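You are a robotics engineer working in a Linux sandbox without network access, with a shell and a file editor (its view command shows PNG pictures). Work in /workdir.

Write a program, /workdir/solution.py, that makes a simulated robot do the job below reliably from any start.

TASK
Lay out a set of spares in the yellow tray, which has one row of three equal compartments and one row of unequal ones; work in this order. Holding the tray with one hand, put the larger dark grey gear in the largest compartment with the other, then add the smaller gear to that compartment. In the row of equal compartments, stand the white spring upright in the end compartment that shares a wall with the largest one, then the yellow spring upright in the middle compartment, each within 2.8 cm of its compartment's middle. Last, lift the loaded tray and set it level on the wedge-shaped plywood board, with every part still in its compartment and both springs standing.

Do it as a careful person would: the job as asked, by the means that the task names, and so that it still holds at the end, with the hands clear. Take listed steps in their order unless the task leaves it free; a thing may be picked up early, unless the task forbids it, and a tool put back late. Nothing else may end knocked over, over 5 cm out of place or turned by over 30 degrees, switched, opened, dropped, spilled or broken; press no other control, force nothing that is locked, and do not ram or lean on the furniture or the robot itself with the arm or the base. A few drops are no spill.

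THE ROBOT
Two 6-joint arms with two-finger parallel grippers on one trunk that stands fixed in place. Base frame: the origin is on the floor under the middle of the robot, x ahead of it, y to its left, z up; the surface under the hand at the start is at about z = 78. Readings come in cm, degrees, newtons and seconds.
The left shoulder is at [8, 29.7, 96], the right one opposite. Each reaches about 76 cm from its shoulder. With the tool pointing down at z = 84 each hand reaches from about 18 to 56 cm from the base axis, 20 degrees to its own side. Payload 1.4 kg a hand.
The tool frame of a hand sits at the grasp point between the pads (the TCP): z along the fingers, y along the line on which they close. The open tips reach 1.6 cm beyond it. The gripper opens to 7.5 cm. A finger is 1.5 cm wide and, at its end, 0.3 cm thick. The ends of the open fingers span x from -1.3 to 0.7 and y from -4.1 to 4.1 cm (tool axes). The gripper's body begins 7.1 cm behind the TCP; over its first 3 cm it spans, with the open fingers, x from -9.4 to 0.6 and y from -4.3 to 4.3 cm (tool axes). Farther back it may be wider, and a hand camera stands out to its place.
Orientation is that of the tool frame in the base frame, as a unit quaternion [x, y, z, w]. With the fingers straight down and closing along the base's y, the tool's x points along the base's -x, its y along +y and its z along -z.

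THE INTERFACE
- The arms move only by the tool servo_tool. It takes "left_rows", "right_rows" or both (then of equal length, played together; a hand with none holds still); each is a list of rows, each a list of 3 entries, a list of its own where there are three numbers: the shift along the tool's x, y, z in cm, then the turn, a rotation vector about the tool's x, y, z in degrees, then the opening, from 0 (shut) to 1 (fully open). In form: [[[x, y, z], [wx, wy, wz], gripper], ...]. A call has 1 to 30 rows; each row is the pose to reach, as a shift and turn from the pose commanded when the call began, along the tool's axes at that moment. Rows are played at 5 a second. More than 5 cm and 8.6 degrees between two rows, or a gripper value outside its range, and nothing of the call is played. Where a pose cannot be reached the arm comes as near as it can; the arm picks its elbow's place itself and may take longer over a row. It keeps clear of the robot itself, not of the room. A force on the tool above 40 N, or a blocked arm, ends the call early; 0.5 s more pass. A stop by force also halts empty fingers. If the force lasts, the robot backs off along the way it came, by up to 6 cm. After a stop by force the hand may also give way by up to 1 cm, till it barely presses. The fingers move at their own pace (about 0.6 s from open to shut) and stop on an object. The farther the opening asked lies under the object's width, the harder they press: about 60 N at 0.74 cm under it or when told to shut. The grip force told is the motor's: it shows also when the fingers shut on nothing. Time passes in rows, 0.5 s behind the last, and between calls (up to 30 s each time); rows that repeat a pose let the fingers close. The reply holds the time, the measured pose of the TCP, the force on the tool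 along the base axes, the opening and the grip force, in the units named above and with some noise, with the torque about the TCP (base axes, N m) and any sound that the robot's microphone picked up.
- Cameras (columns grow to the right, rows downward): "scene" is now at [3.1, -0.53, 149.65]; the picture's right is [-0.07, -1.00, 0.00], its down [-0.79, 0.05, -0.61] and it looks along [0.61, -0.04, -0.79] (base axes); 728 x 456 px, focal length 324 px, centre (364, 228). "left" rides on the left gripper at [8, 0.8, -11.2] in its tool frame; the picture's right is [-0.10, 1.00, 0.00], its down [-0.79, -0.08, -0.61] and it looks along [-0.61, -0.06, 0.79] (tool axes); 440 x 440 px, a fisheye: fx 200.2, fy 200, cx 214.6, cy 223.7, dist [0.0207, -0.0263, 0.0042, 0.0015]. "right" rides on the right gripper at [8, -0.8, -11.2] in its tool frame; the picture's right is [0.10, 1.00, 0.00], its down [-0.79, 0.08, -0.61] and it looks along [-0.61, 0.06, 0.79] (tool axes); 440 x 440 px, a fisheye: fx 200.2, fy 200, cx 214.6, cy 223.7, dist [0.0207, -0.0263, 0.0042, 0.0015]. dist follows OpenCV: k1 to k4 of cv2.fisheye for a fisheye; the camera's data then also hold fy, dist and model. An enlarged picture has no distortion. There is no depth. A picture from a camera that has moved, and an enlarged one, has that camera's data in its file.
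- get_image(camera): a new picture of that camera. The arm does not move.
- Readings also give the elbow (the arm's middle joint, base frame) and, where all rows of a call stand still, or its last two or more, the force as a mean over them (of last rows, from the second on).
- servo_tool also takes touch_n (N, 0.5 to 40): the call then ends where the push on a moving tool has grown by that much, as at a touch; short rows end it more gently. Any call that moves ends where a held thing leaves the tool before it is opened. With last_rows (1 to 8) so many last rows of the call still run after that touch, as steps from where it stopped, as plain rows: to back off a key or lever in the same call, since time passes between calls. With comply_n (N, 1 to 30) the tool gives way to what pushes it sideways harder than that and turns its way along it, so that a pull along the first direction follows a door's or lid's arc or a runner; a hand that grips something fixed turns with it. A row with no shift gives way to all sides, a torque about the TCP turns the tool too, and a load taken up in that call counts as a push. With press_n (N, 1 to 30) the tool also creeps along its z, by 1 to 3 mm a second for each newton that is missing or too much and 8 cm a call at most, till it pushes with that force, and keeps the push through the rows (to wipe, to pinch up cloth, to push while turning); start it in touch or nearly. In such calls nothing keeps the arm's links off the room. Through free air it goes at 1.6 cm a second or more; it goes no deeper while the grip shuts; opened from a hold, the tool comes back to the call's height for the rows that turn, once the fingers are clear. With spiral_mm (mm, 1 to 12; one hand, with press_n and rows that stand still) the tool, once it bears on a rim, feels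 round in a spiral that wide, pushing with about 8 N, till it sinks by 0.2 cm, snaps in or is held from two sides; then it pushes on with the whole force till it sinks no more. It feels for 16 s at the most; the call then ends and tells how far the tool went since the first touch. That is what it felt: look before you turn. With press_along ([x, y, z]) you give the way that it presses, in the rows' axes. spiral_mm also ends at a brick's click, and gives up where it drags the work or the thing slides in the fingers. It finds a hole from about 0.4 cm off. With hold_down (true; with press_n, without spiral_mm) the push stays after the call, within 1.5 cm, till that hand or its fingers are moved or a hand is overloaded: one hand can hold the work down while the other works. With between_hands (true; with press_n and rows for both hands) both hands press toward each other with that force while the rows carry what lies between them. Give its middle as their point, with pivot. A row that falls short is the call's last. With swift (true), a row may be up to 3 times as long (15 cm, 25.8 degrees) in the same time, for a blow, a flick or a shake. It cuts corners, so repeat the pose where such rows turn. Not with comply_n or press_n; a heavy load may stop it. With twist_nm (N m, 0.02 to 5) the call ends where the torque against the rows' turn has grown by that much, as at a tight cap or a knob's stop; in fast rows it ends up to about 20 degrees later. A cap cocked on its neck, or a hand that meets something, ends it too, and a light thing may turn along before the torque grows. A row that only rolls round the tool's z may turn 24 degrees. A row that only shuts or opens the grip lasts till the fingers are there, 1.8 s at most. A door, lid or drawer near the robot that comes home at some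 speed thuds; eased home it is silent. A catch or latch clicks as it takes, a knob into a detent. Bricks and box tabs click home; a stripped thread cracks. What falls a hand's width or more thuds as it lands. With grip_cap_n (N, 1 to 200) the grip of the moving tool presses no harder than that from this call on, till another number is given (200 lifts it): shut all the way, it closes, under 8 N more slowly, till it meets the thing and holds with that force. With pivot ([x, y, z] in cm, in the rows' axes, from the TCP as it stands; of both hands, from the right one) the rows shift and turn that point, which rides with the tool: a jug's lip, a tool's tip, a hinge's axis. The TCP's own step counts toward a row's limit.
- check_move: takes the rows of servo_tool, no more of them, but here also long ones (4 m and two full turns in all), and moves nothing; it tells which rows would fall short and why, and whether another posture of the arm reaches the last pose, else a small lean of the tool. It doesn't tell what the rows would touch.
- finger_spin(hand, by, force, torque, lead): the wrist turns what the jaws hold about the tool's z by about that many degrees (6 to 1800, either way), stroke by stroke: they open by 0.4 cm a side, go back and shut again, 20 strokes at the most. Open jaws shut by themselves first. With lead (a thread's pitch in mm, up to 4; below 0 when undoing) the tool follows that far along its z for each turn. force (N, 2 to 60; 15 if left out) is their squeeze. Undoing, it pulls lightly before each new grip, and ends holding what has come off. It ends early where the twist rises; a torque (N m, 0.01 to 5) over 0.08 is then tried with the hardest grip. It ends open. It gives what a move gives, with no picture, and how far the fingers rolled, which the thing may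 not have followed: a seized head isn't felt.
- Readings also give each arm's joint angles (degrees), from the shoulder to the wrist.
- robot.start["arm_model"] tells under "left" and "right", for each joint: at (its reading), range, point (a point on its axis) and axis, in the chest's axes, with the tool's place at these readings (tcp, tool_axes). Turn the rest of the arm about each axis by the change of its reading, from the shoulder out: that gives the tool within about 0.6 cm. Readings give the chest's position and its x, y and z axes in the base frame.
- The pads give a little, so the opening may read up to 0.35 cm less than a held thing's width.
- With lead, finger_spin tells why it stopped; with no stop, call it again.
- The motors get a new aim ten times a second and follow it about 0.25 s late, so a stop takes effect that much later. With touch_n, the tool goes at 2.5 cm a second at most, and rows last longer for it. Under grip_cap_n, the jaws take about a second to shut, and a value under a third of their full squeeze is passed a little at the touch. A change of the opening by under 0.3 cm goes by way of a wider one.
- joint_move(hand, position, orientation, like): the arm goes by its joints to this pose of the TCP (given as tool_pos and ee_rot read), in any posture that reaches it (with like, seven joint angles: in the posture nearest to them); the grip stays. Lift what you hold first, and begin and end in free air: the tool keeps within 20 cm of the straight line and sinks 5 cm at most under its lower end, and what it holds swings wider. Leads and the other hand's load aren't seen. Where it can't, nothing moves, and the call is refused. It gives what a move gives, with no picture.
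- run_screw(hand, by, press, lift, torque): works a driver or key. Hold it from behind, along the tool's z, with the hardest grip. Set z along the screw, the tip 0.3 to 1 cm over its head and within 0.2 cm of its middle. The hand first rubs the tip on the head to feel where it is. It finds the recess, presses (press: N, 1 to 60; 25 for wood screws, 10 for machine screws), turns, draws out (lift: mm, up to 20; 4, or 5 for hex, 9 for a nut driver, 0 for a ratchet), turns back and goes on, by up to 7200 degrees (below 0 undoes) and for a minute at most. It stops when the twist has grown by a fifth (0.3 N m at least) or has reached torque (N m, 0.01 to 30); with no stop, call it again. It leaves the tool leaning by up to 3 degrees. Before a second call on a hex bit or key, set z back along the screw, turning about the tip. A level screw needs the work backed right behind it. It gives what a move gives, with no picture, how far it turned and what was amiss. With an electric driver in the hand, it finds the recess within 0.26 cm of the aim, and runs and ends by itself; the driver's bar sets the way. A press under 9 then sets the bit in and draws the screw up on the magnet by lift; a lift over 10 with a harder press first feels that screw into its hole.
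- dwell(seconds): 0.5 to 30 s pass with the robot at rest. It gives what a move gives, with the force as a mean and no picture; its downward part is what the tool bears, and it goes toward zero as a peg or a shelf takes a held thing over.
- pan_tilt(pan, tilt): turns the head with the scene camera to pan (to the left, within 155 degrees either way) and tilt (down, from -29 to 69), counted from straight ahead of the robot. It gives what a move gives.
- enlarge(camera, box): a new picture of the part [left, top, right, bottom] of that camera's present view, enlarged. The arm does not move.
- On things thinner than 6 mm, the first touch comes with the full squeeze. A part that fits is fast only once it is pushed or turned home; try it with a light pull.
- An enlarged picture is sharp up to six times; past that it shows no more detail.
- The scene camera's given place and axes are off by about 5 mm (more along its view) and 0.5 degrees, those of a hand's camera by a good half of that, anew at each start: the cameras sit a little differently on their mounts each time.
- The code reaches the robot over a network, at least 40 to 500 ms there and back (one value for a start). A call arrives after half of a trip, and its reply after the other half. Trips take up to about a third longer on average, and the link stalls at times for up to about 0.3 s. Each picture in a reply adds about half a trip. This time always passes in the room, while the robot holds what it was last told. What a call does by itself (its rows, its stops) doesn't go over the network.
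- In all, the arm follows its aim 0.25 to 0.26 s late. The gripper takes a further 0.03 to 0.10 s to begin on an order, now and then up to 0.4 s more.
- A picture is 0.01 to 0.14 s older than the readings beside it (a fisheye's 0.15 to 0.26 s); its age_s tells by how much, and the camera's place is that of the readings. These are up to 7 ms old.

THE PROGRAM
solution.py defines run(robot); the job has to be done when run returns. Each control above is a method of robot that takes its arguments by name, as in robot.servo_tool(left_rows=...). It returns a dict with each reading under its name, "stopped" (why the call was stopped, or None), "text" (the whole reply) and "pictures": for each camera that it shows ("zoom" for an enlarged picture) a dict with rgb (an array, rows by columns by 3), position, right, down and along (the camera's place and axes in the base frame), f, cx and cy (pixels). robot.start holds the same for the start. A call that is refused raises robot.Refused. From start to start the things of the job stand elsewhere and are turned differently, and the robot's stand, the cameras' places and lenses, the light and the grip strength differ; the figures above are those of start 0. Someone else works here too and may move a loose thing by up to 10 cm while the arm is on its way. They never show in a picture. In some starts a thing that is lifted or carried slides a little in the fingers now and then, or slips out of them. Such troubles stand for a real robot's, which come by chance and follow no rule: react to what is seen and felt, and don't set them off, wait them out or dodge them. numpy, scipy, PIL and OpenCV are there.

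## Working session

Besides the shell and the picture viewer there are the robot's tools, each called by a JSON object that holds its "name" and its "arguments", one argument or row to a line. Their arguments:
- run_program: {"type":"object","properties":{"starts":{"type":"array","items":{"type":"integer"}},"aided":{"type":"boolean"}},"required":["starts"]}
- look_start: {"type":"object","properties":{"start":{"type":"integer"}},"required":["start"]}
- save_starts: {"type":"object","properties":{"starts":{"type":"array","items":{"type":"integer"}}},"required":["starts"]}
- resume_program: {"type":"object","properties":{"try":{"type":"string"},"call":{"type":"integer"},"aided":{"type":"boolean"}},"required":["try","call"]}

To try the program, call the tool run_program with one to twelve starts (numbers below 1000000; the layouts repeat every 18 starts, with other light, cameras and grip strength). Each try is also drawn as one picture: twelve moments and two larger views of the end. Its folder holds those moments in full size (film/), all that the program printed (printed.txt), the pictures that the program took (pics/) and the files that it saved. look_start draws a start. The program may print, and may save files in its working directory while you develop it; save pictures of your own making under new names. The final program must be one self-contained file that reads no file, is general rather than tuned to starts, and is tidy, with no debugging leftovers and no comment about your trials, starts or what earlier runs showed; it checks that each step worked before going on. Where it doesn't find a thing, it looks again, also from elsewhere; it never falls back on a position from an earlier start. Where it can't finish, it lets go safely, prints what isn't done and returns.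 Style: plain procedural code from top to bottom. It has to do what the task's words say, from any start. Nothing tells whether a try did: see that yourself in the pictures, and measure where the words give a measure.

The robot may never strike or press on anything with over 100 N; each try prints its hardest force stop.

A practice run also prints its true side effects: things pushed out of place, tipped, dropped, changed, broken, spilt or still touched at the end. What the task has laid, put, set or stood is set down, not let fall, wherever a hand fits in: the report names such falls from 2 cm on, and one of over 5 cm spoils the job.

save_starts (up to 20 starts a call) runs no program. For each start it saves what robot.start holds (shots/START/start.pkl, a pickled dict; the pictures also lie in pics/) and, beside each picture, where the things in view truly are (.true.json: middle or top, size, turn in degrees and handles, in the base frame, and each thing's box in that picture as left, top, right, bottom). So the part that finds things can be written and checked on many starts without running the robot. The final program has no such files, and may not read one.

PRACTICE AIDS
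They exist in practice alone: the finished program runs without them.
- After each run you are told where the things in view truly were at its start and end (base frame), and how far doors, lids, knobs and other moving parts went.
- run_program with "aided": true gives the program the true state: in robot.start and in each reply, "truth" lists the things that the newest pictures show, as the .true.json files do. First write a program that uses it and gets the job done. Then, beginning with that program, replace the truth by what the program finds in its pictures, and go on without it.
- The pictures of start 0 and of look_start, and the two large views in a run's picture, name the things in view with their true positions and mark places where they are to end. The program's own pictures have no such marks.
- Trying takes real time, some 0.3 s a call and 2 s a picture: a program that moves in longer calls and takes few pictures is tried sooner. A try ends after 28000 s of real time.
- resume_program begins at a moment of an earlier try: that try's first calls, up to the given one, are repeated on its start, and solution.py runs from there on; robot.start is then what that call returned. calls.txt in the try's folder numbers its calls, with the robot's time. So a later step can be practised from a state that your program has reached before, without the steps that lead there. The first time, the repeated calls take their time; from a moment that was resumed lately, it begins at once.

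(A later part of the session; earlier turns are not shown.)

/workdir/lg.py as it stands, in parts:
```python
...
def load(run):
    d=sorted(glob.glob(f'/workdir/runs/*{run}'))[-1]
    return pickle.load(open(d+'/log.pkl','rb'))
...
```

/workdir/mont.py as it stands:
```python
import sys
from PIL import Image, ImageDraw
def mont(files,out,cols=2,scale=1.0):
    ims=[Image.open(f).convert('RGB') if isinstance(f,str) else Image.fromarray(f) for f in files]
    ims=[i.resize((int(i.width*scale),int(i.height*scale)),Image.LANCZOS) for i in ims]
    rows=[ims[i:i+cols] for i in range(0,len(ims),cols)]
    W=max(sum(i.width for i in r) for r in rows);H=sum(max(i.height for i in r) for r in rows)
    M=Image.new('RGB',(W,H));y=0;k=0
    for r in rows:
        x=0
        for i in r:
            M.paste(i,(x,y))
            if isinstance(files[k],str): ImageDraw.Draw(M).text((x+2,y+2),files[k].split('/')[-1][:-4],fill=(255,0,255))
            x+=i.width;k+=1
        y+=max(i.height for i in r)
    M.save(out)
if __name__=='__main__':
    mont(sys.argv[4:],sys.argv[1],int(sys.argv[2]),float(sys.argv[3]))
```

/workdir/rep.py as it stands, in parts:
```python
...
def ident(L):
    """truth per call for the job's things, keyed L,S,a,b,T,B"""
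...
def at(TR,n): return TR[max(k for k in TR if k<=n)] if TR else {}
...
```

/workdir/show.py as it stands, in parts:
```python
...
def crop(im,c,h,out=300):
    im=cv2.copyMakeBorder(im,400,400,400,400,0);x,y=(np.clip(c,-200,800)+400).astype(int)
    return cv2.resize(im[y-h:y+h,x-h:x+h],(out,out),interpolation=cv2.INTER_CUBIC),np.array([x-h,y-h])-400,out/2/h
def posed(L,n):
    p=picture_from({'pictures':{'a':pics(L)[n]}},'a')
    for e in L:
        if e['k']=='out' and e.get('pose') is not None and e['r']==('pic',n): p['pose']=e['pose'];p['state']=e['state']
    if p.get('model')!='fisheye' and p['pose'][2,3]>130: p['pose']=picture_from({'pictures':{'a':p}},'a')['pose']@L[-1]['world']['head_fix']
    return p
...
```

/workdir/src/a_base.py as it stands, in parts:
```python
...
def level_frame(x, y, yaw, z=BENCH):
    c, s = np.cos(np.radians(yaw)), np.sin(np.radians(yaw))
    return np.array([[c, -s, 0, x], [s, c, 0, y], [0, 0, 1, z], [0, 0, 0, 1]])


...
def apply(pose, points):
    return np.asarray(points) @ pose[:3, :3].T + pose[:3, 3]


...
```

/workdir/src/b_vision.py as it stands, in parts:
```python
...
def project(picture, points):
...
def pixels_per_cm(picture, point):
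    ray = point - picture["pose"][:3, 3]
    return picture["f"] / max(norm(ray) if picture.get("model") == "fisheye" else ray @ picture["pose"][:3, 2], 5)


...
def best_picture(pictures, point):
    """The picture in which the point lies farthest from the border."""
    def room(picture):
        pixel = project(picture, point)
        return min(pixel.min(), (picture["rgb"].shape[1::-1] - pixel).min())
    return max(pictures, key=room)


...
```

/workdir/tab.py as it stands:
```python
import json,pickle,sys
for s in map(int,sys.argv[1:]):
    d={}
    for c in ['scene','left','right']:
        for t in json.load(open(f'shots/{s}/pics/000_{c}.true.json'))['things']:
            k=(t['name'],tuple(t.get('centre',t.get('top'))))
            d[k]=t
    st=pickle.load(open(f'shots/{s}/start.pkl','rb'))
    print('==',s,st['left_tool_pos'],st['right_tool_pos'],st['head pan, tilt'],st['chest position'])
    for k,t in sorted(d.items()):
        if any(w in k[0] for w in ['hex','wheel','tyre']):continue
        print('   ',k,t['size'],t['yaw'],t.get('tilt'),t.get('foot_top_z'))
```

```bash
cd /workdir && cat src/e_plan.py
```

```text
# ---------------------------------------------------------------- planning

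def strain(margin, ample):
    """A cost that is nil with an ample margin, 1 with none, and endless below that."""
    return np.where(margin < 0, np.inf, (1 - np.clip(margin / ample, 0, 1)) ** 2)


def squeeze(margins, ample):
    """The cost of the margins along a way. It may be as tight as its ends are, but otherwise must not touch."""
    if margins.min() < min(0, margins[0] - 0.2, margins[-1] - 0.2):
        return np.inf
    return max(0, 1 - margins[2:-2].min() / ample) ** 2 + (np.maximum(0, 1 - margins / ample / 2.5) ** 2).mean() / 3


def hand_points(width):
    """Points on the fingers, and round the gripper's body and camera."""
    points = [lattice(np.linspace(-10, 1, 6), span(4.8, 2.4), (-5.6, -9)), lattice((7, 10.2), (-1.6, 1.6), (-10.4, -13.6))]
    for z in (1.6, 1.1, 0.6, 0.1, -0.4, -0.9, -1.5, -2.1, -2.8, -3.5, -4.4):
        back, front, thick = (np.interp(-z, -FINGER[:, 0], FINGER[:, k]) for k in (1, 2, 3))
        faces = np.outer((-1, 1), (width / 2, width / 2 + thick)).ravel()
        points.append(lattice(np.linspace(back, front, int(front - back) // 2 + 2), faces, [z]))
    return np.vstack(points)


def tray_points():
    return np.vstack([tray_rim(1.5)[0], lattice(span(6, 2), span(4, 2), [0])])


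def arm_balls(arm, poses):
    """The middles of the balls that enclose a hand, its wrist and the end of the forearm."""
    joints = joints_for(arm, poses)
    angles = np.stack([arm["sense"] * joints[:, 0], (joints[:, 1:4] + arm["zero"]).sum(1)], 1)
    wrists = poses @ frame(arm["wrist"])
    wrists[:, :3, :3] = Rotation.from_euler("ZY", angles, degrees=True).as_matrix()
    return np.concatenate([apply_each(poses, HAND_BALLS[:, :3]), apply_each(wrists, WRIST_BALLS[:, :3])], 1)


def arm_gaps(arm, poses, other, other_poses):
    """The gap between the arms, for each pose of the one and each pose of the other."""
    first, second = arm_balls(arm, poses), arm_balls(other, other_poses)
    radii = np.r_[HAND_BALLS[:, 3], WRIST_BALLS[:, 3]]
    distances = cdist(first.reshape(-1, 3), second.reshape(-1, 3)).reshape(*first.shape[:2], *second.shape[:2])
    return (distances - radii - radii[:, None, None]).min((1, 3))


def other_arm(world, arm):
    return world["left" if arm["hand"] == "right" else "right"]


def wall_room(points):
    """How far points in the tray's frame are from its walls."""
    x, y, z = np.moveaxis(points, -1, 0)
    beside = np.full(x.shape, np.inf)
    for (x0, y0), (x1, y1) in WALLS:
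        beside = np.minimum(beside, np.maximum(np.maximum(x0 - x, x - x1), np.maximum(y0 - y, y - y1)))
    return np.maximum(beside - 0.1, z - TRAY_HEIGHT)


def room(world, points, ignore=()):
    """How far each point is from the nearest thing on the bench."""
    gap = np.maximum(on_map(world["clutter"], points), points[..., 2] - BENCH - CLUTTER_HEIGHT)
    gap = np.minimum(gap, world["edge"] + FREE_DEPTH - points[..., 0])
    if "tray" not in ignore:
        gap = np.minimum(gap, wall_room(apply(np.linalg.inv(world["tray"]), points)))
    for name, pose in world["parts"].items():
        if name not in ignore:
            x, y, z = np.moveaxis(apply(np.linalg.inv(pose), points), -1, 0)
            gap = np.minimum(gap, np.maximum(np.hypot(x, y) - PARTS[name]["radius"], abs(z) - PARTS[name]["height"] / 2))
    return gap


def reach_costs(arm, poses):
    """How awkward it is for an arm to come down to each of these poses."""
    joints = joints_for(arm, poses)
    askew = ((joints[..., 4] - 90) / 70) ** 2 + (joints[..., 5] / 200) ** 2
    return strain(np.minimum(joint_room(arm, poses), joint_room(arm, raised(poses, HOVER))), 15) + askew


def pose_costs(world, arm, poses, width, ignore, least, ample):
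    """The same, with the nearness of things and of the other hand. Things must be at least so far away."""
    costs, other = reach_costs(arm, poses), other_arm(world, arm)
    good = np.isfinite(costs)
    if good.any():
        points = apply_each(poses[good], hand_points(width))
        costs[good] += 2 * strain(room(world, points, ignore).min(1) - least, ample - least)
        costs[good] += strain((points[..., 2] - floor_under(world, points)).min(1) + 0.1, 0.1)
        if other["claim"] is not None:
            gaps = [arm_gaps(arm, raised(poses[good], by), other, other["claim"][None])[:, 0] for by in (0, HOVER)]
            costs[good] += 2 * strain(np.min(gaps, 0) - ARM_GAP, 2.5)
            crossing = SIDE[arm["hand"]] * (azimuth_of(other, poses[:, :3, 3]) - azimuth_of(other, other["claim"][:3, 3])) < -10
            costs[crossing] = np.inf
    return costs


def plan_route(world, arm, start, end, load=None, ignore=()):
    """The cost of the best way for a hand from start to end, with the points of its load, and that way."""
    points, other = hand_points(max(arm["opening"], arm["width"])), other_arm(world, arm)
    if load is None:
        lowest = TRAVEL_HEIGHT
    else:
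        lowest, points = max(start[2, 3], end[2, 3]) - BENCH, np.vstack([points, load])
    best = np.inf, None
    for lift, bulge in lattice((0, 1.2, 2.4, 4), (0, -3, 3, -6, 6, -10, 10, -15, 15)):
        cost = lift / 2 + abs(bulge) / 30
        if cost < best[0]:
            path = route(arm, start, end, lowest + lift, bulge)
            cost += 3 * squeeze(room(world, apply_each(path, points), ignore).min(1), 0.9) + squeeze(joint_room(arm, path) + 3, 3)
            if other["claim"] is not None:
                cost += 2 * squeeze(arm_gaps(arm, path, other, other["claim"][None])[:, 0], 3)
            best = min(best, (cost, path), key=lambda option: option[0])
    return best


def ways_to_hold(name, fallen):
    """Poses of a part in the tool's axes, each with a cost, for the tilts of the tool when the part stands."""
    for tilt in range(-40 if fallen else 0, 56 if fallen else 46, 5):
        if name in GEARS:
            tips = 0.1 + 0.6 * np.sin(np.radians(tilt)) - PARTS[name]["height"] / 2
            grips = [tool_pose([0.1, 0, tips], 0, tilt) @ frame([0, 0, -1.6])]
        else:
            grips = [tool_pose([0, 0, up], 0, tilt) @ frame([0, 0, -0.8]) for up in ((0.7, -0.3) if fallen else (0.7,))]
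        for rank, grip in enumerate(grips):
            yield np.linalg.inv(grip), ((tilt - 15) / 50) ** 2 + 0.2 * rank


def jaw_width(world, name, point):
    """How wide the fingers open round a part: less where the tray's walls are near."""
    slack = 0.9 if outside_tray(world["tray"], point) > 2.5 else 0.35 if name in GEARS else 0.55
    return 2 * (PARTS[name]["radius"] + slack)


def plan_drop(world, arm, name, in_hand, spots, spot_costs):
    """The cost and the pose of the hand for the best way to stand a held part on one of the spots."""
    turns = np.array([level_frame(0, 0, yaw, 0) for yaw in range(0, 360, 15)]) @ np.linalg.inv(in_hand)
    if not len(spots):
        return np.inf, None
    poses = np.concatenate([resting(name, spot) @ turns for spot in spots])
    least = -0.25 if name in GEARS else 0.0
    costs = pose_costs(world, arm, poses, jaw_width(world, name, spots[0]), [name], least, 0.6)
    costs += np.repeat(spot_costs, len(turns))
    return costs.min(), poses[costs.argmin()]


def plan_transfer(world, arm, name, spots, spot_costs):
    """The cost of taking a part to one of the spots, the hand's pose to grip it and its pose in the hand."""
    part = world["parts"][name]
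    fallen = not upright(part)
    turns = lattice((0, 180), (0, 180)) if fallen else lattice(range(0, 360, 10), [0])
    alike = part @ np.array([frame([0, 0, 0], turn([0, 0, yaw]) @ turn([0, flip, 0])) for yaw, flip in turns])
    best = np.inf, None, None
    for in_hand, cost in sorted(ways_to_hold(name, fallen), key=lambda way: way[1]):
        grips = alike @ np.linalg.inv(in_hand)
        costs = cost + pose_costs(world, arm, grips, jaw_width(world, name, part[:3, 3]), [name], 0.0, 1.2)
        if costs.min() < best[0]:
            grip = grips[costs.argmin()]
            total, drop = plan_drop(world, arm, name, in_hand, spots, spot_costs + costs.min())
            if total < best[0]:
                load = apply(in_hand, part_points(name, 8))
                total += plan_route(world, arm, raised(grip, HOVER + 0.4), raised(drop, HOVER), load, [name])[0] / 2
            best = min(best, (total, grip, in_hand), key=lambda option: option[0])
    return best


def cell_spots(world, name):
    """Where a part may stand in its compartment, with costs. The larger gear leaves room for the smaller."""
    low, high = np.array(PARTS[name]["cell"])
    slack = (high - low) / 2 - PARTS[name]["radius"] - 0.55 if name in GEARS else np.array([0.4, 0.8])
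    offsets = lattice(span(1, 0.5 if name in GEARS else 1), span(1, 0.5 if name in GEARS else 1)) * slack
    spots = apply(world["tray"], np.c_[(low + high) / 2 + offsets, np.full(len(offsets), TRAY_FLOOR)])
    costs = strain(room(world, spots + [0, 0, 0.5], [name, "tray"]) - PARTS[name]["radius"], 0.7)
    if name in SPRINGS:
        costs += 0.3 * norm(offsets)
    elif name == GEARS[0]:
        costs += 2 * strain(norm(offsets), 2.0)
    return spots[np.isfinite(costs)], costs[np.isfinite(costs)]


def bench_spots(world, ignore=()):
    """Free spots on the bare bench, with costs."""
    spots = lattice(world["edge"] + np.arange(3.5, 24, 2.5), span(45, 3), [BENCH])
    gaps = np.min([room(world, spots + [0, 0, 0.5], ignore), outside_tray(world["tray"], spots) - 0.5,
                   outside_board(world["board"], spots) + 0.5, spots[:, 0] - world["edge"] + 0.5], 0)
    return spots[gaps > 3], strain(gaps[gaps > 3] - 3, 3)


def pinches():
    """Poses of a hand that pinches one of the walls, in the tray's frame."""
    poses = []
    for x, y, along, draft in PINCH_PLACES:
        wall = frame([x, y, PINCH_HEIGHT], turn([0, 0, along]) @ turn([draft, 0, 0]))
        poses += [wall @ tool_pose([0, 0, 0], way, tilt) @ frame([0, 0, -1.6]) for way in (0, 180) for tilt in (8, 20, 31, 41)]
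    return np.array(poses)


def work_costs(world, trays):
    """For each pose of the tray, how awkward it is for the left hand to fill it while the right one holds it.

    Also gives the right hand's pose for each.
    """
    left, right = world["left"], world["right"]

    def over_cell(name, height, tilts):
        middle = np.r_[np.mean(PARTS[name]["cell"], 0), height]
        return np.array([tool_pose(middle, *angles) for angles in lattice(range(0, 360, 30), tilts)])

    drops = over_cell(GEARS[0], 0.7, (10, 20, 30)) @ frame([0, 0, -1.6])
    gaps = wall_room(apply_each(drops, hand_points(3.0))).min(1)
    drops, holds = trays[:, None] @ drops, trays[:, None] @ pinches()
    drop_costs = reach_costs(left, drops) + 1.5 * strain(gaps + 0.2, 1.2) + 2 * norm(drops[..., :2, 2]) ** 2
    hold_costs = reach_costs(right, holds) + strain(norm(holds[..., :2, 3] - drops[:, :1, :2, 3]) - 8, 1)
    rest = sum(reach_costs(left, trays[:, None] @ over_cell(name, 4, (20, 30))).min(1) / 2 for name in SPRINGS)
    rest += (trays[:, 1, 3] / 20) ** 2
    costs, chosen = np.full(len(trays), np.inf), np.zeros(len(trays), int)
    for i in np.flatnonzero(drop_costs.min(1) + hold_costs.min(1) + rest < 5):
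        a, b = np.flatnonzero(drop_costs[i] < drop_costs[i].min() + 1.2), np.flatnonzero(hold_costs[i] < 2)
        if len(b):
            gaps = np.min([arm_gaps(left, raised(drops[i, a], by), right, holds[i, b]) for by in (0, HOVER)], 0)
            pairs = drop_costs[i, a, None] + hold_costs[i, b] + 2 * strain(gaps - ARM_GAP - 0.5, 3.5)
            costs[i], chosen[i] = pairs.min() + rest[i], b[pairs.min(0).argmin()]
    return costs, holds[np.arange(len(trays)), chosen]


def stations(world):
    """Poses in which the tray can stand free on the bench between the arms, with costs."""
    grid = lattice(world["edge"] + np.arange(8, 24, 3), span(20, 4), range(0, 360, 20))
    trays = np.array([level_frame(*entry) for entry in grid])
    points = apply_each(trays, tray_points())
    costs = strain(room(world, points + [0, 0, 0.5], ["tray"] + load_of(world)).min(1) - 1.2, 2.5)
    costs += strain(outside_board(world["board"], points).min(1) - 0.8, 1) / 2
    costs += strain(points[..., 0].min(1) - world["edge"] + 1, 2) / 2
    return trays[np.isfinite(costs)], costs[np.isfinite(costs)]


def board_stations(world):
    """Poses of the tray over the widest part of the board, costing more the more of it overhangs."""
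    corners = world["board"]
    first, last = corners[list(np.unravel_index(cdist(corners, corners).argmax(), (len(corners),) * 2))]
    across = corners @ ((last - first)[::-1] * [1, -1])
    middle = (corners[across.argmin()] + corners[across.argmax()]) / 2
    trays = np.array([level_frame(*middle, yaw, BENCH + BOARD_THICKNESS) for yaw in range(0, 360, 10)])
    points = apply_each(trays, tray_points())
    costs = strain(room(world, points, ["tray"] + load_of(world)).min(1) - 0.3, 1.5)
    costs += 2 * strain(-outside_board(corners, apply_each(trays, LOADED_MIDDLE[None]))[:, 0] - 1.5, 2.5)
    overhang = np.maximum(outside_board(corners, points), 0).mean(1)
    return trays, costs + overhang - overhang.min()


def plan_tray_move(world, trays, stop_costs, goal_costs, worth):
    """The next move of the tray toward the best of these poses, if all told it costs less than worth.

    The way may lead over other poses, where the tray is set down and gripped anew. Gives the arm, its pinch in the
    tray's frame and the pose to go to, or None.
    """
    arms, grips, now = [world[hand] for hand in SIDE], pinches(), world["tray"]
    ignore = ["tray"] + load_of(world)
    levers = TRAY_MOVE_COST + (norm(grips[:, :2, 3]) / 12) ** 2 + norm(grips[:, :2, 2]) ** 4
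    ends = np.array([reach_costs(arm, trays[:, None] @ grips) for arm in arms]) + stop_costs[:, None] / 2
    remaining = goal_costs
    for _ in range(2):
        onward = (ends + remaining[:, None]).min(1, keepdims=True) + levers
        remaining = np.minimum(goal_costs, (ends + onward).min((0, 2)) + 0.5)
    starts = np.array([pose_costs(world, arm, now @ grips, PINCH_OPENING, ["tray"], 0.25, 1.2) for arm in arms]) + levers
    effort = np.array([apart(now, tray) for tray in trays]) @ [0.01, 0.001]
    costs = starts[:, None] + ends + (remaining + effort + stop_costs / 2)[:, None]
    best = worth, None
    for a, t, g in zip(*np.unravel_index(np.argsort(costs, None)[:150], costs.shape)):
        if costs[a, t, g] + 0.3 >= best[0]:
            break
        end = trays[t] @ grips[g]
        cost = costs[a, t, g] + strain(room(world, apply(end, hand_points(PINCH_OPENING)), ignore).min() - 0.5, 1)
        if cost < best[0]:
            lifted = [raised(tray, BENCH + TRAY_LIFT - tray[2, 3]) @ grips[g] for tray in (now, trays[t])]
            cost += plan_route(world, arms[a], *lifted, apply(np.linalg.inv(grips[g]), tray_points()), ignore)[0]
        best = min(best, (cost, (arms[a], grips[g], trays[t])), key=lambda option: option[0])
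    return best[1]
```

```bash
cd /workdir && cat src/f_steps.py src/z_debug.py build.sh
```

```text
# ---------------------------------------------------------------- steps

def travel(world, arm, end, speed=14.0):
    """Take a hand and its load to a pose, round what is in the way. An idle other hand makes way first."""
    if not other_arm(world, arm)["holds"]:
        park(world, other_arm(world, arm))
    if arm["parked"]:
        swing(world, arm, 10 * SIDE[arm["hand"]])
    load, ignore = None, []
    if arm["holds"] == "tray":
        load, ignore = apply(arm["in_hand"], tray_points()), ["tray"] + load_of(world)
    elif arm["holds"]:
        load = apply(arm["in_hand"], part_points(arm["holds"], 8))
    path = plan_route(world, arm, hand_pose(arm), end, load, ignore)[1]
    if path is None:
        raise Mishap(f"the {arm['hand']} hand has no free way")
    follow(world, arm, paced(path, speed))


def park(world, arm):
    """Take an empty hand out to its own side, clear of the bench and of the head camera's view."""
    if not arm["parked"]:
        start, end = hand_pose(arm), drawn_in(arm, 10 * SIDE[arm["hand"]])
        if start[2, 3] < BENCH + PARK_HEIGHT - 3:
            path = plan_route(world, arm, start, end)[1] if "clutter" in world else None
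            follow(world, arm, paced(route(arm, start, end, PARK_HEIGHT - 5) if path is None else path, 16))
        swing(world, arm, 75 * SIDE[arm["hand"]])
        arm["parked"] = True


def sight_in(world, arm):
    """Over bare bench, measure where a hand's fingertips lie before its camera and where the hand is on the map."""
    spots, costs = bench_spots(world)
    poses = np.array([tool_pose(spot, azimuth_of(arm, spot), 10) @ frame([5.5, 0, -10.5]) for spot in spots])
    costs = costs + reach_costs(arm, poses) + abs(azimuth_of(arm, spots)) / 200
    for pose in poses[np.argsort(costs)[:3]]:
        arm["opening"] = FULL_OPEN
        travel(world, arm, pose)
        zoom = picture_from(world["robot"].enlarge(camera=arm["hand"], box=TIP_BOX), "zoom")
        offset, score = fingertip_offset(zoom, arm["read"], arm["width"])
        if score > 0.5:
            arm["tip_offset"] = offset + [0, 0, 0.11]
            hand_look(world, arm)
            return
    raise Mishap(f"the {arm['hand']} fingertips do not show")


def pick_up(world, arm, name, grip, in_hand):
    part = world["parts"][name]
    arm["opening"] = jaw_width(world, name, part[:3, 3])
    travel(world, arm, raised(grip, HOVER))
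    for reach in (1.0, 0.6):
        seen, score = see_part(world, hand_look(world, arm), name, part[:3, 3], reach)
        if score < 0.45 or upright(seen) != upright(part):
            raise Mishap(f"the {name} is no longer as it was")
        grip, part = shifted(grip, seen[:3, 3] - part[:3, 3]), seen
        move(world, arm, grip, 4, trims=1)
    set_fingers(world, arm, 0, PART_GRIP)
    if arm["width"] < 0.5:
        raise Mishap(f"the fingers missed the {name}")
    short = np.linalg.inv(hand_pose(arm))[:3, :3] @ (grip[:3, 3] - hand_pose(arm)[:3, 3])
    arm["holds"], arm["in_hand"] = name, shifted(in_hand, short * [1, 0, 1])
    del world["parts"][name]
    move(world, arm, raised(grip, HOVER + 0.4))


def let_go(world, arm, opening):
    """Open the fingers and take them straight up and away."""
    set_fingers(world, arm, opening)
    arm["holds"] = arm["claim"] = None
    move(world, arm, raised(hand_pose(arm), HOVER + 0.3), 4)


def set_down(world, arm, spots, spot_costs):
    """Stand the held part on the best of the spots, and see that it stands there."""
    name = arm["holds"]
    cost, drop = plan_drop(world, arm, name, arm["in_hand"], spots, spot_costs)
    if not np.isfinite(cost):
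        raise Mishap(f"there is no room to set the {name} down")
    travel(world, arm, raised(drop, HOVER), 10)
    picture = hand_look(world, arm)
    if outside_tray(world["tray"], spots[0]) < 0:
        drop = see_tray(world, picture) @ drop
    move(world, arm, raised(drop, HOVER - 0.4))
    move(world, arm, raised(drop, 0.7), 4)
    hand_look(world, arm)
    if arm["width"] < 0.5:
        raise Mishap(f"the {name} has slipped out")
    move(world, arm, raised(drop, -0.1), 2)
    part = world["parts"][name] = drop @ arm["in_hand"]
    let_go(world, arm, jaw_width(world, name, part[:3, 3]))
    world["parts"][name], score = see_part(world, hand_look(world, arm), name, part[:3, 3], 0.8)
    if score < 0.35 or not upright(world["parts"][name]):
        raise Mishap(f"the {name} does not show where it was set")


def transfer(world, arms, name, spots, spot_costs, worth=np.inf):
    """Take a part to one of the spots with the better of the arms, if that costs less than worth."""
    plans = [plan_transfer(world, arm, name, spots, spot_costs) for arm in arms]
    (cost, grip, in_hand), arm = min(zip(plans, arms), key=lambda option: option[0][0])
    if cost < worth:
        pick_up(world, arm, name, grip, in_hand)
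        set_down(world, arm, spots, spot_costs)
    return cost < worth


def make_handy(world, name):
    """Stand a part on the bench where the left hand can take it well."""
    left, right = world["left"], world["right"]
    spots, costs = bench_spots(world, [name])
    grips = np.array([tool_pose(spot + [0, 0, 2], azimuth_of(left, spot) + by, tilt)
                      for spot in spots for by in (-30, 0, 30) for tilt in (10, 20)])
    beside_right = pose_costs(world, left, grips, 4.5, [name], 0.5, 1.5)
    claim, right["claim"] = right["claim"], None
    alone = pose_costs(world, left, grips, 4.5, [name], 0.5, 1.5)
    costs = costs + 2 * np.minimum(beside_right, alone + 1.5).reshape(len(spots), -1).min(1)
    costs += norm(spots - world["parts"][name][:3, 3]) / 40
    if not transfer(world, [left, right], name, spots[np.isfinite(costs)], costs[np.isfinite(costs)]):
        raise Mishap(f"neither hand can take the {name}")
    right["claim"] = claim


def grip_tray(world, arm, pinch):
    arm["opening"] = PINCH_OPENING
    travel(world, arm, raised(world["tray"] @ pinch, HOVER))
    for _ in range(2):
        see_tray(world, hand_look(world, arm))
        move(world, arm, world["tray"] @ pinch, 4, trims=1)
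    set_fingers(world, arm, 0)
    arm["holds"], arm["claim"] = "tray", hand_pose(arm)
    arm["in_hand"] = np.linalg.inv(hand_pose(arm)) @ world["tray"]
    see_tray(world, hand_look(world, arm))
    arm["in_hand"] = np.linalg.inv(hand_pose(arm)) @ world["tray"]


def see_held_tray(world, arm):
    """Measure how the tray lies in the hand."""
    picture = hand_look(world, arm)
    tray, share = fit_tray(picture, hand_pose(arm) @ arm["in_hand"], (1.0, 0.5, 0.25), range(6), (0.5, 0.5, 0.5, 3, 3, 3))
    return picture


def move_tray(world, arm, pinch, goal):
    grip_tray(world, arm, pinch)
    to_hand = np.linalg.inv(arm["in_hand"])
    move(world, arm, raised(world["tray"], BENCH + TRAY_LIFT - world["tray"][2, 3]) @ to_hand, 3, trims=1)
    see_held_tray(world, arm)
    travel(world, arm, raised(goal, BENCH + TRAY_LIFT - goal[2, 3]) @ to_hand, 8)
    see_held_tray(world, arm)
    head_look(world, goal[:3, 3], 1000)
    move(world, arm, raised(goal, 0.6) @ to_hand, 3)
    move(world, arm, raised(goal, -0.15) @ to_hand, 1.5)
    put_tray(world, goal)
    let_go(world, arm, PINCH_OPENING)
    see_tray(world, hand_look(world, arm))


def bring_tray(world):
    """Stand the tray where both hands can work on it, unless it is well enough placed."""
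    trays, stop_costs = stations(world)
    goal_costs = work_costs(world, trays)[0]
    for _ in range(4):
        plan = plan_tray_move(world, trays, stop_costs, goal_costs, work_costs(world, world["tray"][None])[0][0])
        if plan is None:
            break
        move_tray(world, *plan)


def put_in_gears(world):
    """The right hand holds the tray while the left one puts the gears in."""
    left, right = world["left"], world["right"]
    names = [name for name in GEARS if not in_place(world, name)]
    if not names:
        return
    bring_tray(world)
    costs, holds = work_costs(world, world["tray"][None])
    if not np.isfinite(costs[0]):
        raise Mishap("the hands cannot both get at the tray")
    right["claim"] = holds[0]
    for name in names:
        for worth in (4.5, np.inf, np.inf):
            if plan_transfer(world, left, name, *cell_spots(world, name))[0] < worth:
                break
            make_handy(world, name)
    grip_tray(world, right, np.linalg.inv(world["tray"]) @ holds[0])
    for name in names:
        if not transfer(world, [left], name, *cell_spots(world, name)) or not in_place(world, name):
            raise Mishap(f"the {name} did not get into its compartment")
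    park(world, left)
    let_go(world, right, PINCH_OPENING)


def stand_spring(world, name):
    arms = [world["left"], world["right"]]
    if in_place(world, name):
        return
    if not transfer(world, arms, name, *cell_spots(world, name), 5):
        make_handy(world, name)
        if not transfer(world, arms, name, *cell_spots(world, name), 5):
            bring_tray(world)
            transfer(world, arms, name, *cell_spots(world, name))
    if not in_place(world, name):
        raise Mishap(f"the {name} did not get into its compartment")


def deliver_tray(world):
    """Lift the tray onto the board, turning it on the bench first if no one grip can do that."""
    for _ in range(3):
        if on_board(world):
            return
        (trays, stop_costs), (goals, goal_costs) = stations(world), board_stations(world)
        plan = plan_tray_move(world, np.concatenate([trays, goals]), np.r_[stop_costs, np.zeros(len(goals))],
                              np.r_[np.full(len(trays), np.inf), goal_costs], np.inf)
        if plan is None:
            raise Mishap("no hand can take the tray to the board")
        move_tray(world, *plan)


def clear_hands(world):
    """Set down what the hands hold, let go and take both arms out of the way."""
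    for arm in sorted((world[hand] for hand in SIDE), key=lambda arm: arm["holds"] == "tray"):
        if arm["holds"] in PARTS and arm["width"] > 0.5:
            spots, costs = bench_spots(world)
            set_down(world, arm, spots, costs + norm(spots - hand_pose(arm)[:3, 3]) / 20)
        elif arm["holds"] == "tray":
            tray = hand_pose(arm) @ arm["in_hand"]
            move(world, arm, raised(hand_pose(arm), min(BENCH - tray[2, 3], 0)), 2)
            let_go(world, arm, PINCH_OPENING)
        elif hand_pose(arm)[2, 3] < BENCH + 5:
            let_go(world, arm, max(arm["width"], 1.0))
        arm["holds"] = arm["claim"] = None
        park(world, arm)


def undone(world):
    missing = [f"the {name} is not in its place" for name in PARTS if not in_place(world, name)]
    return missing + ([] if on_board(world) else ["the tray is not on the board"])


def run(robot):
    world = dict(robot=robot, head_fix=np.eye(4), parts={}, **{hand: new_arm(robot.start, hand) for hand in SIDE})
    take_readings(world, robot.pan_tilt(pan=0, tilt=56))
    world["scene"] = picture_from(robot.get_image(camera="scene"), "scene")
    for _ in range(ROUNDS):
        try:
            clear_hands(world)
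            survey(world)
            if not undone(world):
                print("Done: the loaded tray stands on the board.")
                return
            for name in PARTS:
                if name not in world["parts"]:
                    raise Mishap(f"the {name} is not in sight")
            for hand in SIDE:
                if world[hand]["tip_offset"] is None:
                    sight_in(world, world[hand])
            put_in_gears(world)
            for name in SPRINGS:
                stand_spring(world, name)
            deliver_tray(world)
        except (Mishap, robot.Refused) as mishap:
            print(f"Looking again, as {mishap}.")
    clear_hands(world)
    print("Not done:", "; ".join(undone(world)))


# ---- debug shim (practice only)
import pickle as _pickle, traceback as _tb, time as _time, copy as _copy
_LOG = []
_NOW = dict(t=0, n=0, truth={})
def _slim(x, depth=0):
    if isinstance(x, dict):
        if 'robot' in x: return 'W'
        if 'lengths' in x: return x['hand']
        if 'rgb' in x: return ('pic', x.get('n'))
        return {k: _slim(v) for k, v in x.items()}
    if isinstance(x, (list, tuple)): return [_slim(v) for v in x] if len(x) < 40 else 'long'
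    if isinstance(x, np.ndarray): return x.copy() if x.size < 200 else 'big'
    if callable(x): return 'fn'
    return x
class _Spy:
    def __init__(self, robot):
        self._r = robot; self.start = robot.start; self.Refused = robot.Refused
        _LOG.append(dict(k='start', r={k: v for k, v in robot.start.items() if k != 'pictures'}))
    def __getattr__(self, name):
        def call(**kw):
            r = getattr(self._r, name)(**kw)
            _NOW['n'] += 1; _NOW['t'] = r.get('time_s', _NOW['t'])
            for p in (r.get('pictures') or {}).values(): p['n'] = _NOW['n']
            _LOG.append(dict(k='call', name=name, kw=kw, r=_copy.deepcopy(r), n=_NOW['n'], t=_NOW['t']))
            r.pop('truth', None)
            return r
        return call
def _state(w):
    s = {k: _copy.deepcopy(w.get(k)) for k in ('tray', 'parts', 'board', 'edge', 'head_fix')}
    for h in SIDE:
        if h in w and 'read' in w[h]: s[h] = _copy.deepcopy(w[h])
    return s
def _spy_on(name):
    f = globals()[name]
    def g(*a, **kw):
        w = a[0] if a and isinstance(a[0], dict) and 'robot' in a[0] else None
        if w is not None: _NOW['world'] = w
        _LOG.append(dict(k='in', name=name, a=_slim(a), kw=_slim(kw), n=_NOW['n'], t=_NOW['t'], state=_state(w) if w else None))
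        t0 = _time.process_time()
        try:
            r = f(*a, **kw)
        except Exception as e:
            _LOG.append(dict(k='err', name=name, e=repr(e), n=_NOW['n'], t=_NOW['t'])); raise
        _LOG.append(dict(k='out', name=name, a=_slim(a), r=_slim(r), n=_NOW['n'], t=_NOW['t'], cpu=_time.process_time() - t0, state=_state(w) if w else None,
                         pose=r['pose'].copy() if isinstance(r, dict) and 'rgb' in r else None))
        return r
    globals()[name] = g
for _n, _f in list(globals().items()):
    if callable(_f) and getattr(_f, '__code__', None) and not _n.startswith('_') and _n not in ('take_readings', 'play', 'follow', 'room', 'other_arm', 'floor_under', 'load_of', 'pose_costs', 'plan_route', 'jaw_width', 'put_tray', 'on_board', 'in_place', 'cell_spots') and (
            _f.__code__.co_varnames[:1] == ('world',) or _n in ('register', 'fit_part', 'fit_tray', 'fingertip_offset', 'find_tray', 'find_board')):
        _spy_on(_n)
_run = run
def run(robot):
    try:
        _run(_Spy(robot))
    except Exception:
        print(_tb.format_exc()[-900:])
    finally:
        w = _NOW.get('world', {})
        _LOG.append(dict(k='end', world={k: v for k, v in w.items() if k != 'robot'}))
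        _pickle.dump(_LOG, open('log.pkl', 'wb'))
#!/bin/sh
cd /workdir; cat src/a_base.py src/b_vision.py src/c_motion.py src/d_look.py src/e_plan.py src/f_steps.py > solution.py
[ "$1" = final ] || cat src/z_debug.py >> solution.py
python3 -c "import ast;ast.parse(open('solution.py').read())"
```

```bash
cd /workdir && cat lg.py rep.py tp.py show.py ed.py; ls runs | tail -20; ls shots | head -40
```

```text
import pickle,glob,numpy as np,cv2
from mont import mont
np.set_printoptions(precision=2,suppress=True,linewidth=200)
def load(run):
    d=sorted(glob.glob(f'/workdir/runs/*{run}'))[-1]
    return pickle.load(open(d+'/log.pkl','rb'))
def pics(L):
    return {e['n']:list(e['r']['pictures'].values())[0] for e in L if e['k']=='call' and e['r'].get('pictures')}
def code(g,parts=('a_base','b_vision','c_motion','d_look','e_plan','f_steps')):
    import os
    exec(''.join(open(f'/workdir/src/{p}.py').read() for p in parts if os.path.exists(f'/workdir/src/{p}.py')),g)
"""compact report of aided runs: python3 rep.py RUNPREFIX [starts]"""
from lg import *;import sys,re,os
code(globals())
def ident(L):
    """truth per call for the job's things, keyed L,S,a,b,T,B"""
    out={};last={}
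    for e in L:
        if e['k'] not in('call','start') or not e['r'].get('truth'): continue
        cur={};sp=[]
        for t in e['r']['truth']:
            if 'centre' not in t: continue
            if 'pinion' in t['name']: cur['L' if max(t['size'][:2])>2.3 else 'S']=t
            elif t['name']=='parts tray': cur['T']=t
            elif 'plyw' in t['name']: cur['B']=t
            elif 'shock spring' in t['name']: sp.append(t)
        d=lambda t,k:norm(np.array(t['centre'])-last[k]['centre'])**.5 if k in last else 1.5
        if len(sp)==2: cur['a'],cur['b']=sp if d(sp[0],'a')+d(sp[1],'b')<=d(sp[1],'a')+d(sp[0],'b') else sp[::-1]
        elif sp: cur[min('ab',key=lambda k:d(sp[0],k))]=sp[0]
        last.update(cur);out[e.get('n',0)]=dict(last)
    return out
def at(TR,n): return TR[max(k for k in TR if k<=n)] if TR else {}
def verdict(t):
    if 'T' not in t: return ''
    T=level_frame(*t['T']['centre'][:2],t['T']['yaw']);o=[]
    for k in 'LSab':
        p=apply(np.linalg.inv(T),t[k]['centre']);o.append(f"{k}({p[0]:.1f},{p[1]:.1f}"+(f",t{t[k]['tilt']}" if t[k]['tilt'] else '')+")")
    p=apply(np.linalg.inv(level_frame(*t['B']['centre'][:2],t['B']['yaw'])),t['T']['centre'])
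    return ' '.join(o)+f" T({p[0]:.1f},{p[1]:.1f},z{p[2]:.1f},t{t['T']['tilt']})"
def line(L):
    o=[];TR=ident(L);depth=[]
    for e in L:
        n=e.get('name')
        if e['k']=='in':
            depth.append(n)
            if n=='survey': o.append('|')
            if n=='pick_up': o.append(f"{e['a'][2][0].upper()}{e['a'][1][0]}@{e['n']}")
            if n=='set_down': o.append('>')
            if n=='grip_tray': o.append(f"{'T' if 'move_tray' in depth else 'H'}{e['a'][1][0]}@{e['n']}")
        if e['k'] in('out','err'): depth.pop()
        if e['k']=='out' and 'survey' not in depth:
            if n in('see_part','fit_tray','see_held_part') and e['r']: o.append(f"{e['r'][1]*100:.0f}")
            if n=='register' and e['r'] is None: o.append('noreg')
            if n=='set_fingers' and e['a'][2]==0: o.append(f"w{e['state'][e['a'][1]]['width']:.2f}")
        if e['k']=='err' and (not o or not o[-1].startswith('!')): o.append(f"!{e['n']}:{e['e'][8:110]}")
        if e['k']=='call' and any('out of reach' in k for k in e['r']): o.append(f"short@{e['n']}")
    return ' '.join(o)+'\n   => '+verdict(at(TR,1e9))
if __name__=='__main__':
    for d in sorted(glob.glob(f'runs/{sys.argv[1]}_start*'),key=lambda d:int(d.split('start')[1])):
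        s=d.split('start')[1]
        if len(sys.argv)>2 and s not in sys.argv[2:]: continue
        print(s,line(pickle.load(open(d+'/log.pkl','rb'))))
"""re-run part perception on logged pictures: python3 tp.py run..."""
from rep import *
from show import posed
import time,collections
R=collections.defaultdict(list);rng=np.random.default_rng(0)
for run_ in sys.argv[1:]:
    L=load(run_);TR=ident(L);W=L[-1]['world'];P=pics(L);off=None;seen=set()
    for i,e in enumerate(L):
        if e['k']=='out' and e['name']=='survey' and off is None:
            t=at(TR,e['n']);off=e['state']['tray']@np.linalg.inv(level_frame(*t['T']['centre'][:2],t['T']['yaw']))
            key={n:min('LSab',key=lambda k:norm(t[k]['centre']-p[:3,3])) for n,p in e['state']['parts'].items()}
    def true(n,k): return apply(off,at(TR,k)[key[n]]['centre'])
    for i,e in enumerate(L):
        if e['k']=='in' and e['name']=='see_part' and P[e['a'][1][1]].get('model')=='fisheye':
            w=dict(W,**e['state']);p=without_hands(posed(L,e['a'][1][1]),w);n=e['a'][2]
            pose,sc=see_part(w,p,n,*e['a'][3:]);there=norm(true(n,e['n'])[:2]-e['a'][3][:2])<2
            R['hand',n,bool(there)].append(f"{sc*100:.0f}"+('' if upright(pose) else 'F')+(f"[{run_[-2:]}:{e['n']}]" if there and (sc<.5 or not upright(pose)) else ''))
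            q=e['a'][3]+turn([0,0,rng.uniform(0,360)])[:,0]*4.5
            if all(norm(true(m,e['n'])[:2]-q[:2])>4 for m in key): R['hand',n,False].append(f"{see_part(w,p,n,q,1)[1]*100:.0f}")
        if e['k']=='in' and e['name']=='find_parts':
            sig=str([at(TR,e['n'])[k]['centre'] for k in 'Sab'])
            if sig in seen: continue
            seen.add(sig)
            w=dict(W,**e['state']);tiles=[posed(L,a[1]) for a in e['a'][1]];cl=posed(L,e['a'][2][1]);fits=[];sp=see_part
            def spy(w,p,n,*a): r=sp(w,p,n,*a);fits.append((n,*r));return r
            g=find_parts.__globals__;g['see_part']=spy;t0=time.time()
            find_parts(w,tiles,cl,(MAP[...,0]>w['edge']+.5)&(w['clutter']>.3)&(MAP[...,0]<w['edge']+31));g['see_part']=sp
            o=[]
            for n in PARTS:
                ok=[f for f in fits if f[0]==n and norm(f[1][:2,3]-true(n,e['n'])[:2])<1.2];no=[f[2] for f in fits if f[0]==n and norm(f[1][:2,3]-true(n,e['n'])[:2])>3]
                good=n in w['parts'] and norm(w['parts'][n][:2,3]-true(n,e['n'])[:2])<1.2 and upright(w['parts'][n])==(n in GEARS or not 15<at(TR,e['n'])[key[n]]['tilt']<165)
                o.append(f"{n[0].upper()}{max([f[2] for f in ok],default=0)*100:.0f}/{max(no,default=0)*100:.0f}"+('' if good else '!!'))
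            print(run_,e['n'],*o,f'{time.time()-t0:.0f}s')
for k in sorted(R): print(*k,*(sorted(R[k],key=lambda s:int(re.match(r'-?\d+',s)[0]),reverse=not k[2])[:14]),[x for x in R[k] if 'F' in x and k[2]][:6])
"""python3 show.py run:n ... -> v/a.png with part fits overlaid"""
from rep import *
def crop(im,c,h,out=300):
    im=cv2.copyMakeBorder(im,400,400,400,400,0);x,y=(np.clip(c,-200,800)+400).astype(int)
    return cv2.resize(im[y-h:y+h,x-h:x+h],(out,out),interpolation=cv2.INTER_CUBIC),np.array([x-h,y-h])-400,out/2/h
def posed(L,n):
    p=picture_from({'pictures':{'a':pics(L)[n]}},'a')
    for e in L:
        if e['k']=='out' and e.get('pose') is not None and e['r']==('pic',n): p['pose']=e['pose'];p['state']=e['state']
    if p.get('model')!='fisheye' and p['pose'][2,3]>130: p['pose']=picture_from({'pictures':{'a':p}},'a')['pose']@L[-1]['world']['head_fix']
    return p
def view(L,n,cm=5,out=300):
    p=posed(L,n);fits=[(e['a'][2],e['r']) for e in L if e['k']=='out' and e['name']=='see_part' and e['a'][1]==('pic',n)]
    c=fits[0][1][0][:3,3] if len(fits)==1 else np.array(at(ident(L),n)['T']['centre'])
    im,o,k=crop(p['rgb'],project(p,c),min(250,int((cm if len(fits)==1 else 10)*pixels_per_cm(p,c))),out)
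    for name,(pose,sc) in fits:
        if sc<max(f[1][1] for f in fits if f[0]==name): continue
        for q in project(p,outline(p,apply(pose,part_points(name)),28)[0]): cv2.circle(im,tuple(((q+.5-o)*k).astype(int).tolist()),1,(255,0,0),-1)
    cv2.putText(im,f'{n}',(3,14),0,.5,(255,0,255),1);return im
if __name__=='__main__':
    C={};ims=[]
    for a in sys.argv[1:]:
        r,ns=a.split(':');L=C.setdefault(r,None) or load(r);C[r]=L
        ims+=[view(L,int(n)) for n in ns.split(',')]
    mont(ims,'v/a.png',4,1)
def sub(f,*pairs):
    p=f'/workdir/src/{f}.py';s=open(p).read()
    for a,b in zip(pairs[::2],pairs[1::2]):
        assert s.count(a)==1,(s.count(a),a)
        s=s.replace(a,b)
    open(p,'w').write(s)
def fn(f,text,after=None):
    """replace (or insert after `after`) the top-level function(s) in text"""
    import re
    p=f'/workdir/src/{f}.py';s=open(p).read()
    def where(name):
        a=s.find(f'\ndef {name}(')
        if a<0: return None
        m=re.search(r'\n\n\n(?=\S)',s[a+1:]);return a+1,(a+1+m.start() if m else len(s.rstrip('\n')))
    for t in re.split(r'\n\n\n(?=def )',text.strip('\n')):
        name=re.match(r'def (\w+)',t).group(1);w=where(name)
        if w: s=s[:w[0]]+t+s[w[1]:]
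        else:
            w=where(after);s=s[:w[1]]+'\n\n\n'+t+s[w[1]:]
        after=name
    open(p,'w').write(s)
def rm(f,name):
    import re
    p=f'/workdir/src/{f}.py';s=open(p).read();a=s.index(f'\ndef {name}(');m=re.search(r'\n\n\n(?=\S)',s[a+1:])
    open(p,'w').write(s[:a+1]+s[a+1+m.end():] if m else s[:a-1])
002_start1
003_start0
004_start16
004_start34
005_start16
005_start2
006_start0
006_start1
006_start2
006_start3
006_start4
006_start5
006_start6
006_start7
006_start8
007_start16
008_start16
009_start0
009_start16
009_start3
0
1
10
11
12
13
14
15
16
17
2
3
4
5
6
7
8
9
```

```bash
cd /workdir && python3 tp.py 009_start0 009_start3 009_start16; cat mont.py; ls runs/009_start16 runs/009_start16/film; python3 tab.py 2>/dev/null | head -40
```

```text
009_start0 9 L81/45 S94/48 W89/89 Y96/82 4s
009_start0 156 L85/39 S84/48 W88/79 Y96/70 4s
009_start3 8 L94/46 S94/70 W90/83 Y93/78 4s
009_start16 8 L86/43 S81/58 W86/50 Y96/77 4s
009_start16 88 L86/54 S81/75 W86/69 Y96/76 4s
009_start16 158 L53/54!! S91/76 W0/95!! Y0/75!! 4s
hand larger gear False 27 23 20 11 11 11 11 8 7 6 5 5 4 4 []
hand larger gear True 69 69 70 75 77 77 81 83 83 83 83 91 92 92 []
hand smaller gear False 23 14 13 10 9 8 7 7 6 6 6 6 5 4 []
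hand smaller gear True 64 76 77 81 83 84 84 85 87 89 89 89 89 90 []
hand white spring False 46 28 28 20 18 16 16 13 13 11 []
hand white spring True 50 52 54 59 62 64 65 66 70 72 94 []
hand yellow spring False 59 54 0 []
hand yellow spring True 54 83 90 []
import sys
from PIL import Image, ImageDraw
def mont(files,out,cols=2,scale=1.0):
    ims=[Image.open(f).convert('RGB') if isinstance(f,str) else Image.fromarray(f) for f in files]
    ims=[i.resize((int(i.width*scale),int(i.height*scale)),Image.LANCZOS) for i in ims]
    rows=[ims[i:i+cols] for i in range(0,len(ims),cols)]
    W=max(sum(i.width for i in r) for r in rows);H=sum(max(i.height for i in r) for r in rows)
    M=Image.new('RGB',(W,H));y=0;k=0
    for r in rows:
        x=0
        for i in r:
            M.paste(i,(x,y))
            if isinstance(files[k],str): ImageDraw.Draw(M).text((x+2,y+2),files[k].split('/')[-1][:-4],fill=(255,0,255))
            x+=i.width;k+=1
        y+=max(i.height for i in r)
    M.save(out)
if __name__=='__main__':
    mont(sys.argv[4:],sys.argv[1],int(sys.argv[2]),float(sys.argv[3]))
runs/009_start16:
calls.txt
film
film.png
log.pkl
pics
printed.txt
solution.py

runs/009_start16/film:
00_0s.png
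01_16s.png
02_38s.png
03_57s.png
04_77s.png
05_95s.png
06_107s.png
07_131s.png
08_160s.png
09_191s.png
10_225s.png
11_257s.png
```

View /workdir/start0/pics/000_scene.png

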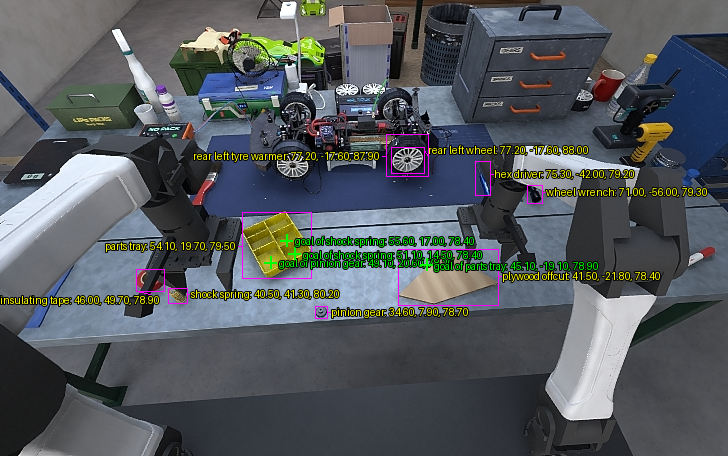

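```bash
cd /workdir && cat > t1.py <<'E'
from show import *
L=load('009_start16');TR=ident(L);ims=[]
for e in L:
    if e['k']=='in' and e['name']=='find_parts' and e['n'] in (8,158):
        t=at(TR,e['n']);off=e['state']['tray']@np.linalg.inv(level_frame(*t['T']['centre'][:2],t['T']['yaw'],e['state']['tray'][2,3]))
        tiles=[posed(L,a[1]) for a in e['a'][1]];cl=posed(L,e['a'][2][1])
        for k in 'LSab':
            c=apply(off,t[k]['centre']);p=cl if e['n']==158 else best_picture(tiles,c)
            ims.append(crop(p['rgb'],project(p,c),int(4*pixels_per_cm(p,c)),300)[0])
        print({k:t[k] for k in 'ab'})
mont(ims,'v/a.png',4,1)
E
python3 t1.py
```

```text
{'a': {'name': 'shock spring', 'centre': [55.7, 20.3, 80.2], 'size': [2.4, 2.0, 4.5], 'yaw': 141.0, 'tilt': 0, 'foot_top_z': [78.0, 82.5]}, 'b': {'name': 'shock spring', 'centre': [45.5, 16.0, 80.2], 'size': [2.4, 2.0, 4.5], 'yaw': -78.0, 'tilt': 0, 'foot_top_z': [78.0, 82.5]}}
{'a': {'name': 'shock spring', 'centre': [49.0, -34.9, 81.4], 'size': [2.4, 2.0, 4.5], 'yaw': -84.0, 'tilt': 0, 'foot_top_z': [79.2, 83.7]}, 'b': {'name': 'shock spring', 'centre': [47.1, -30.0, 81.4], 'size': [2.4, 2.0, 4.5], 'yaw': 99.0, 'tilt': 0, 'foot_top_z': [79.2, 83.7]}}
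```

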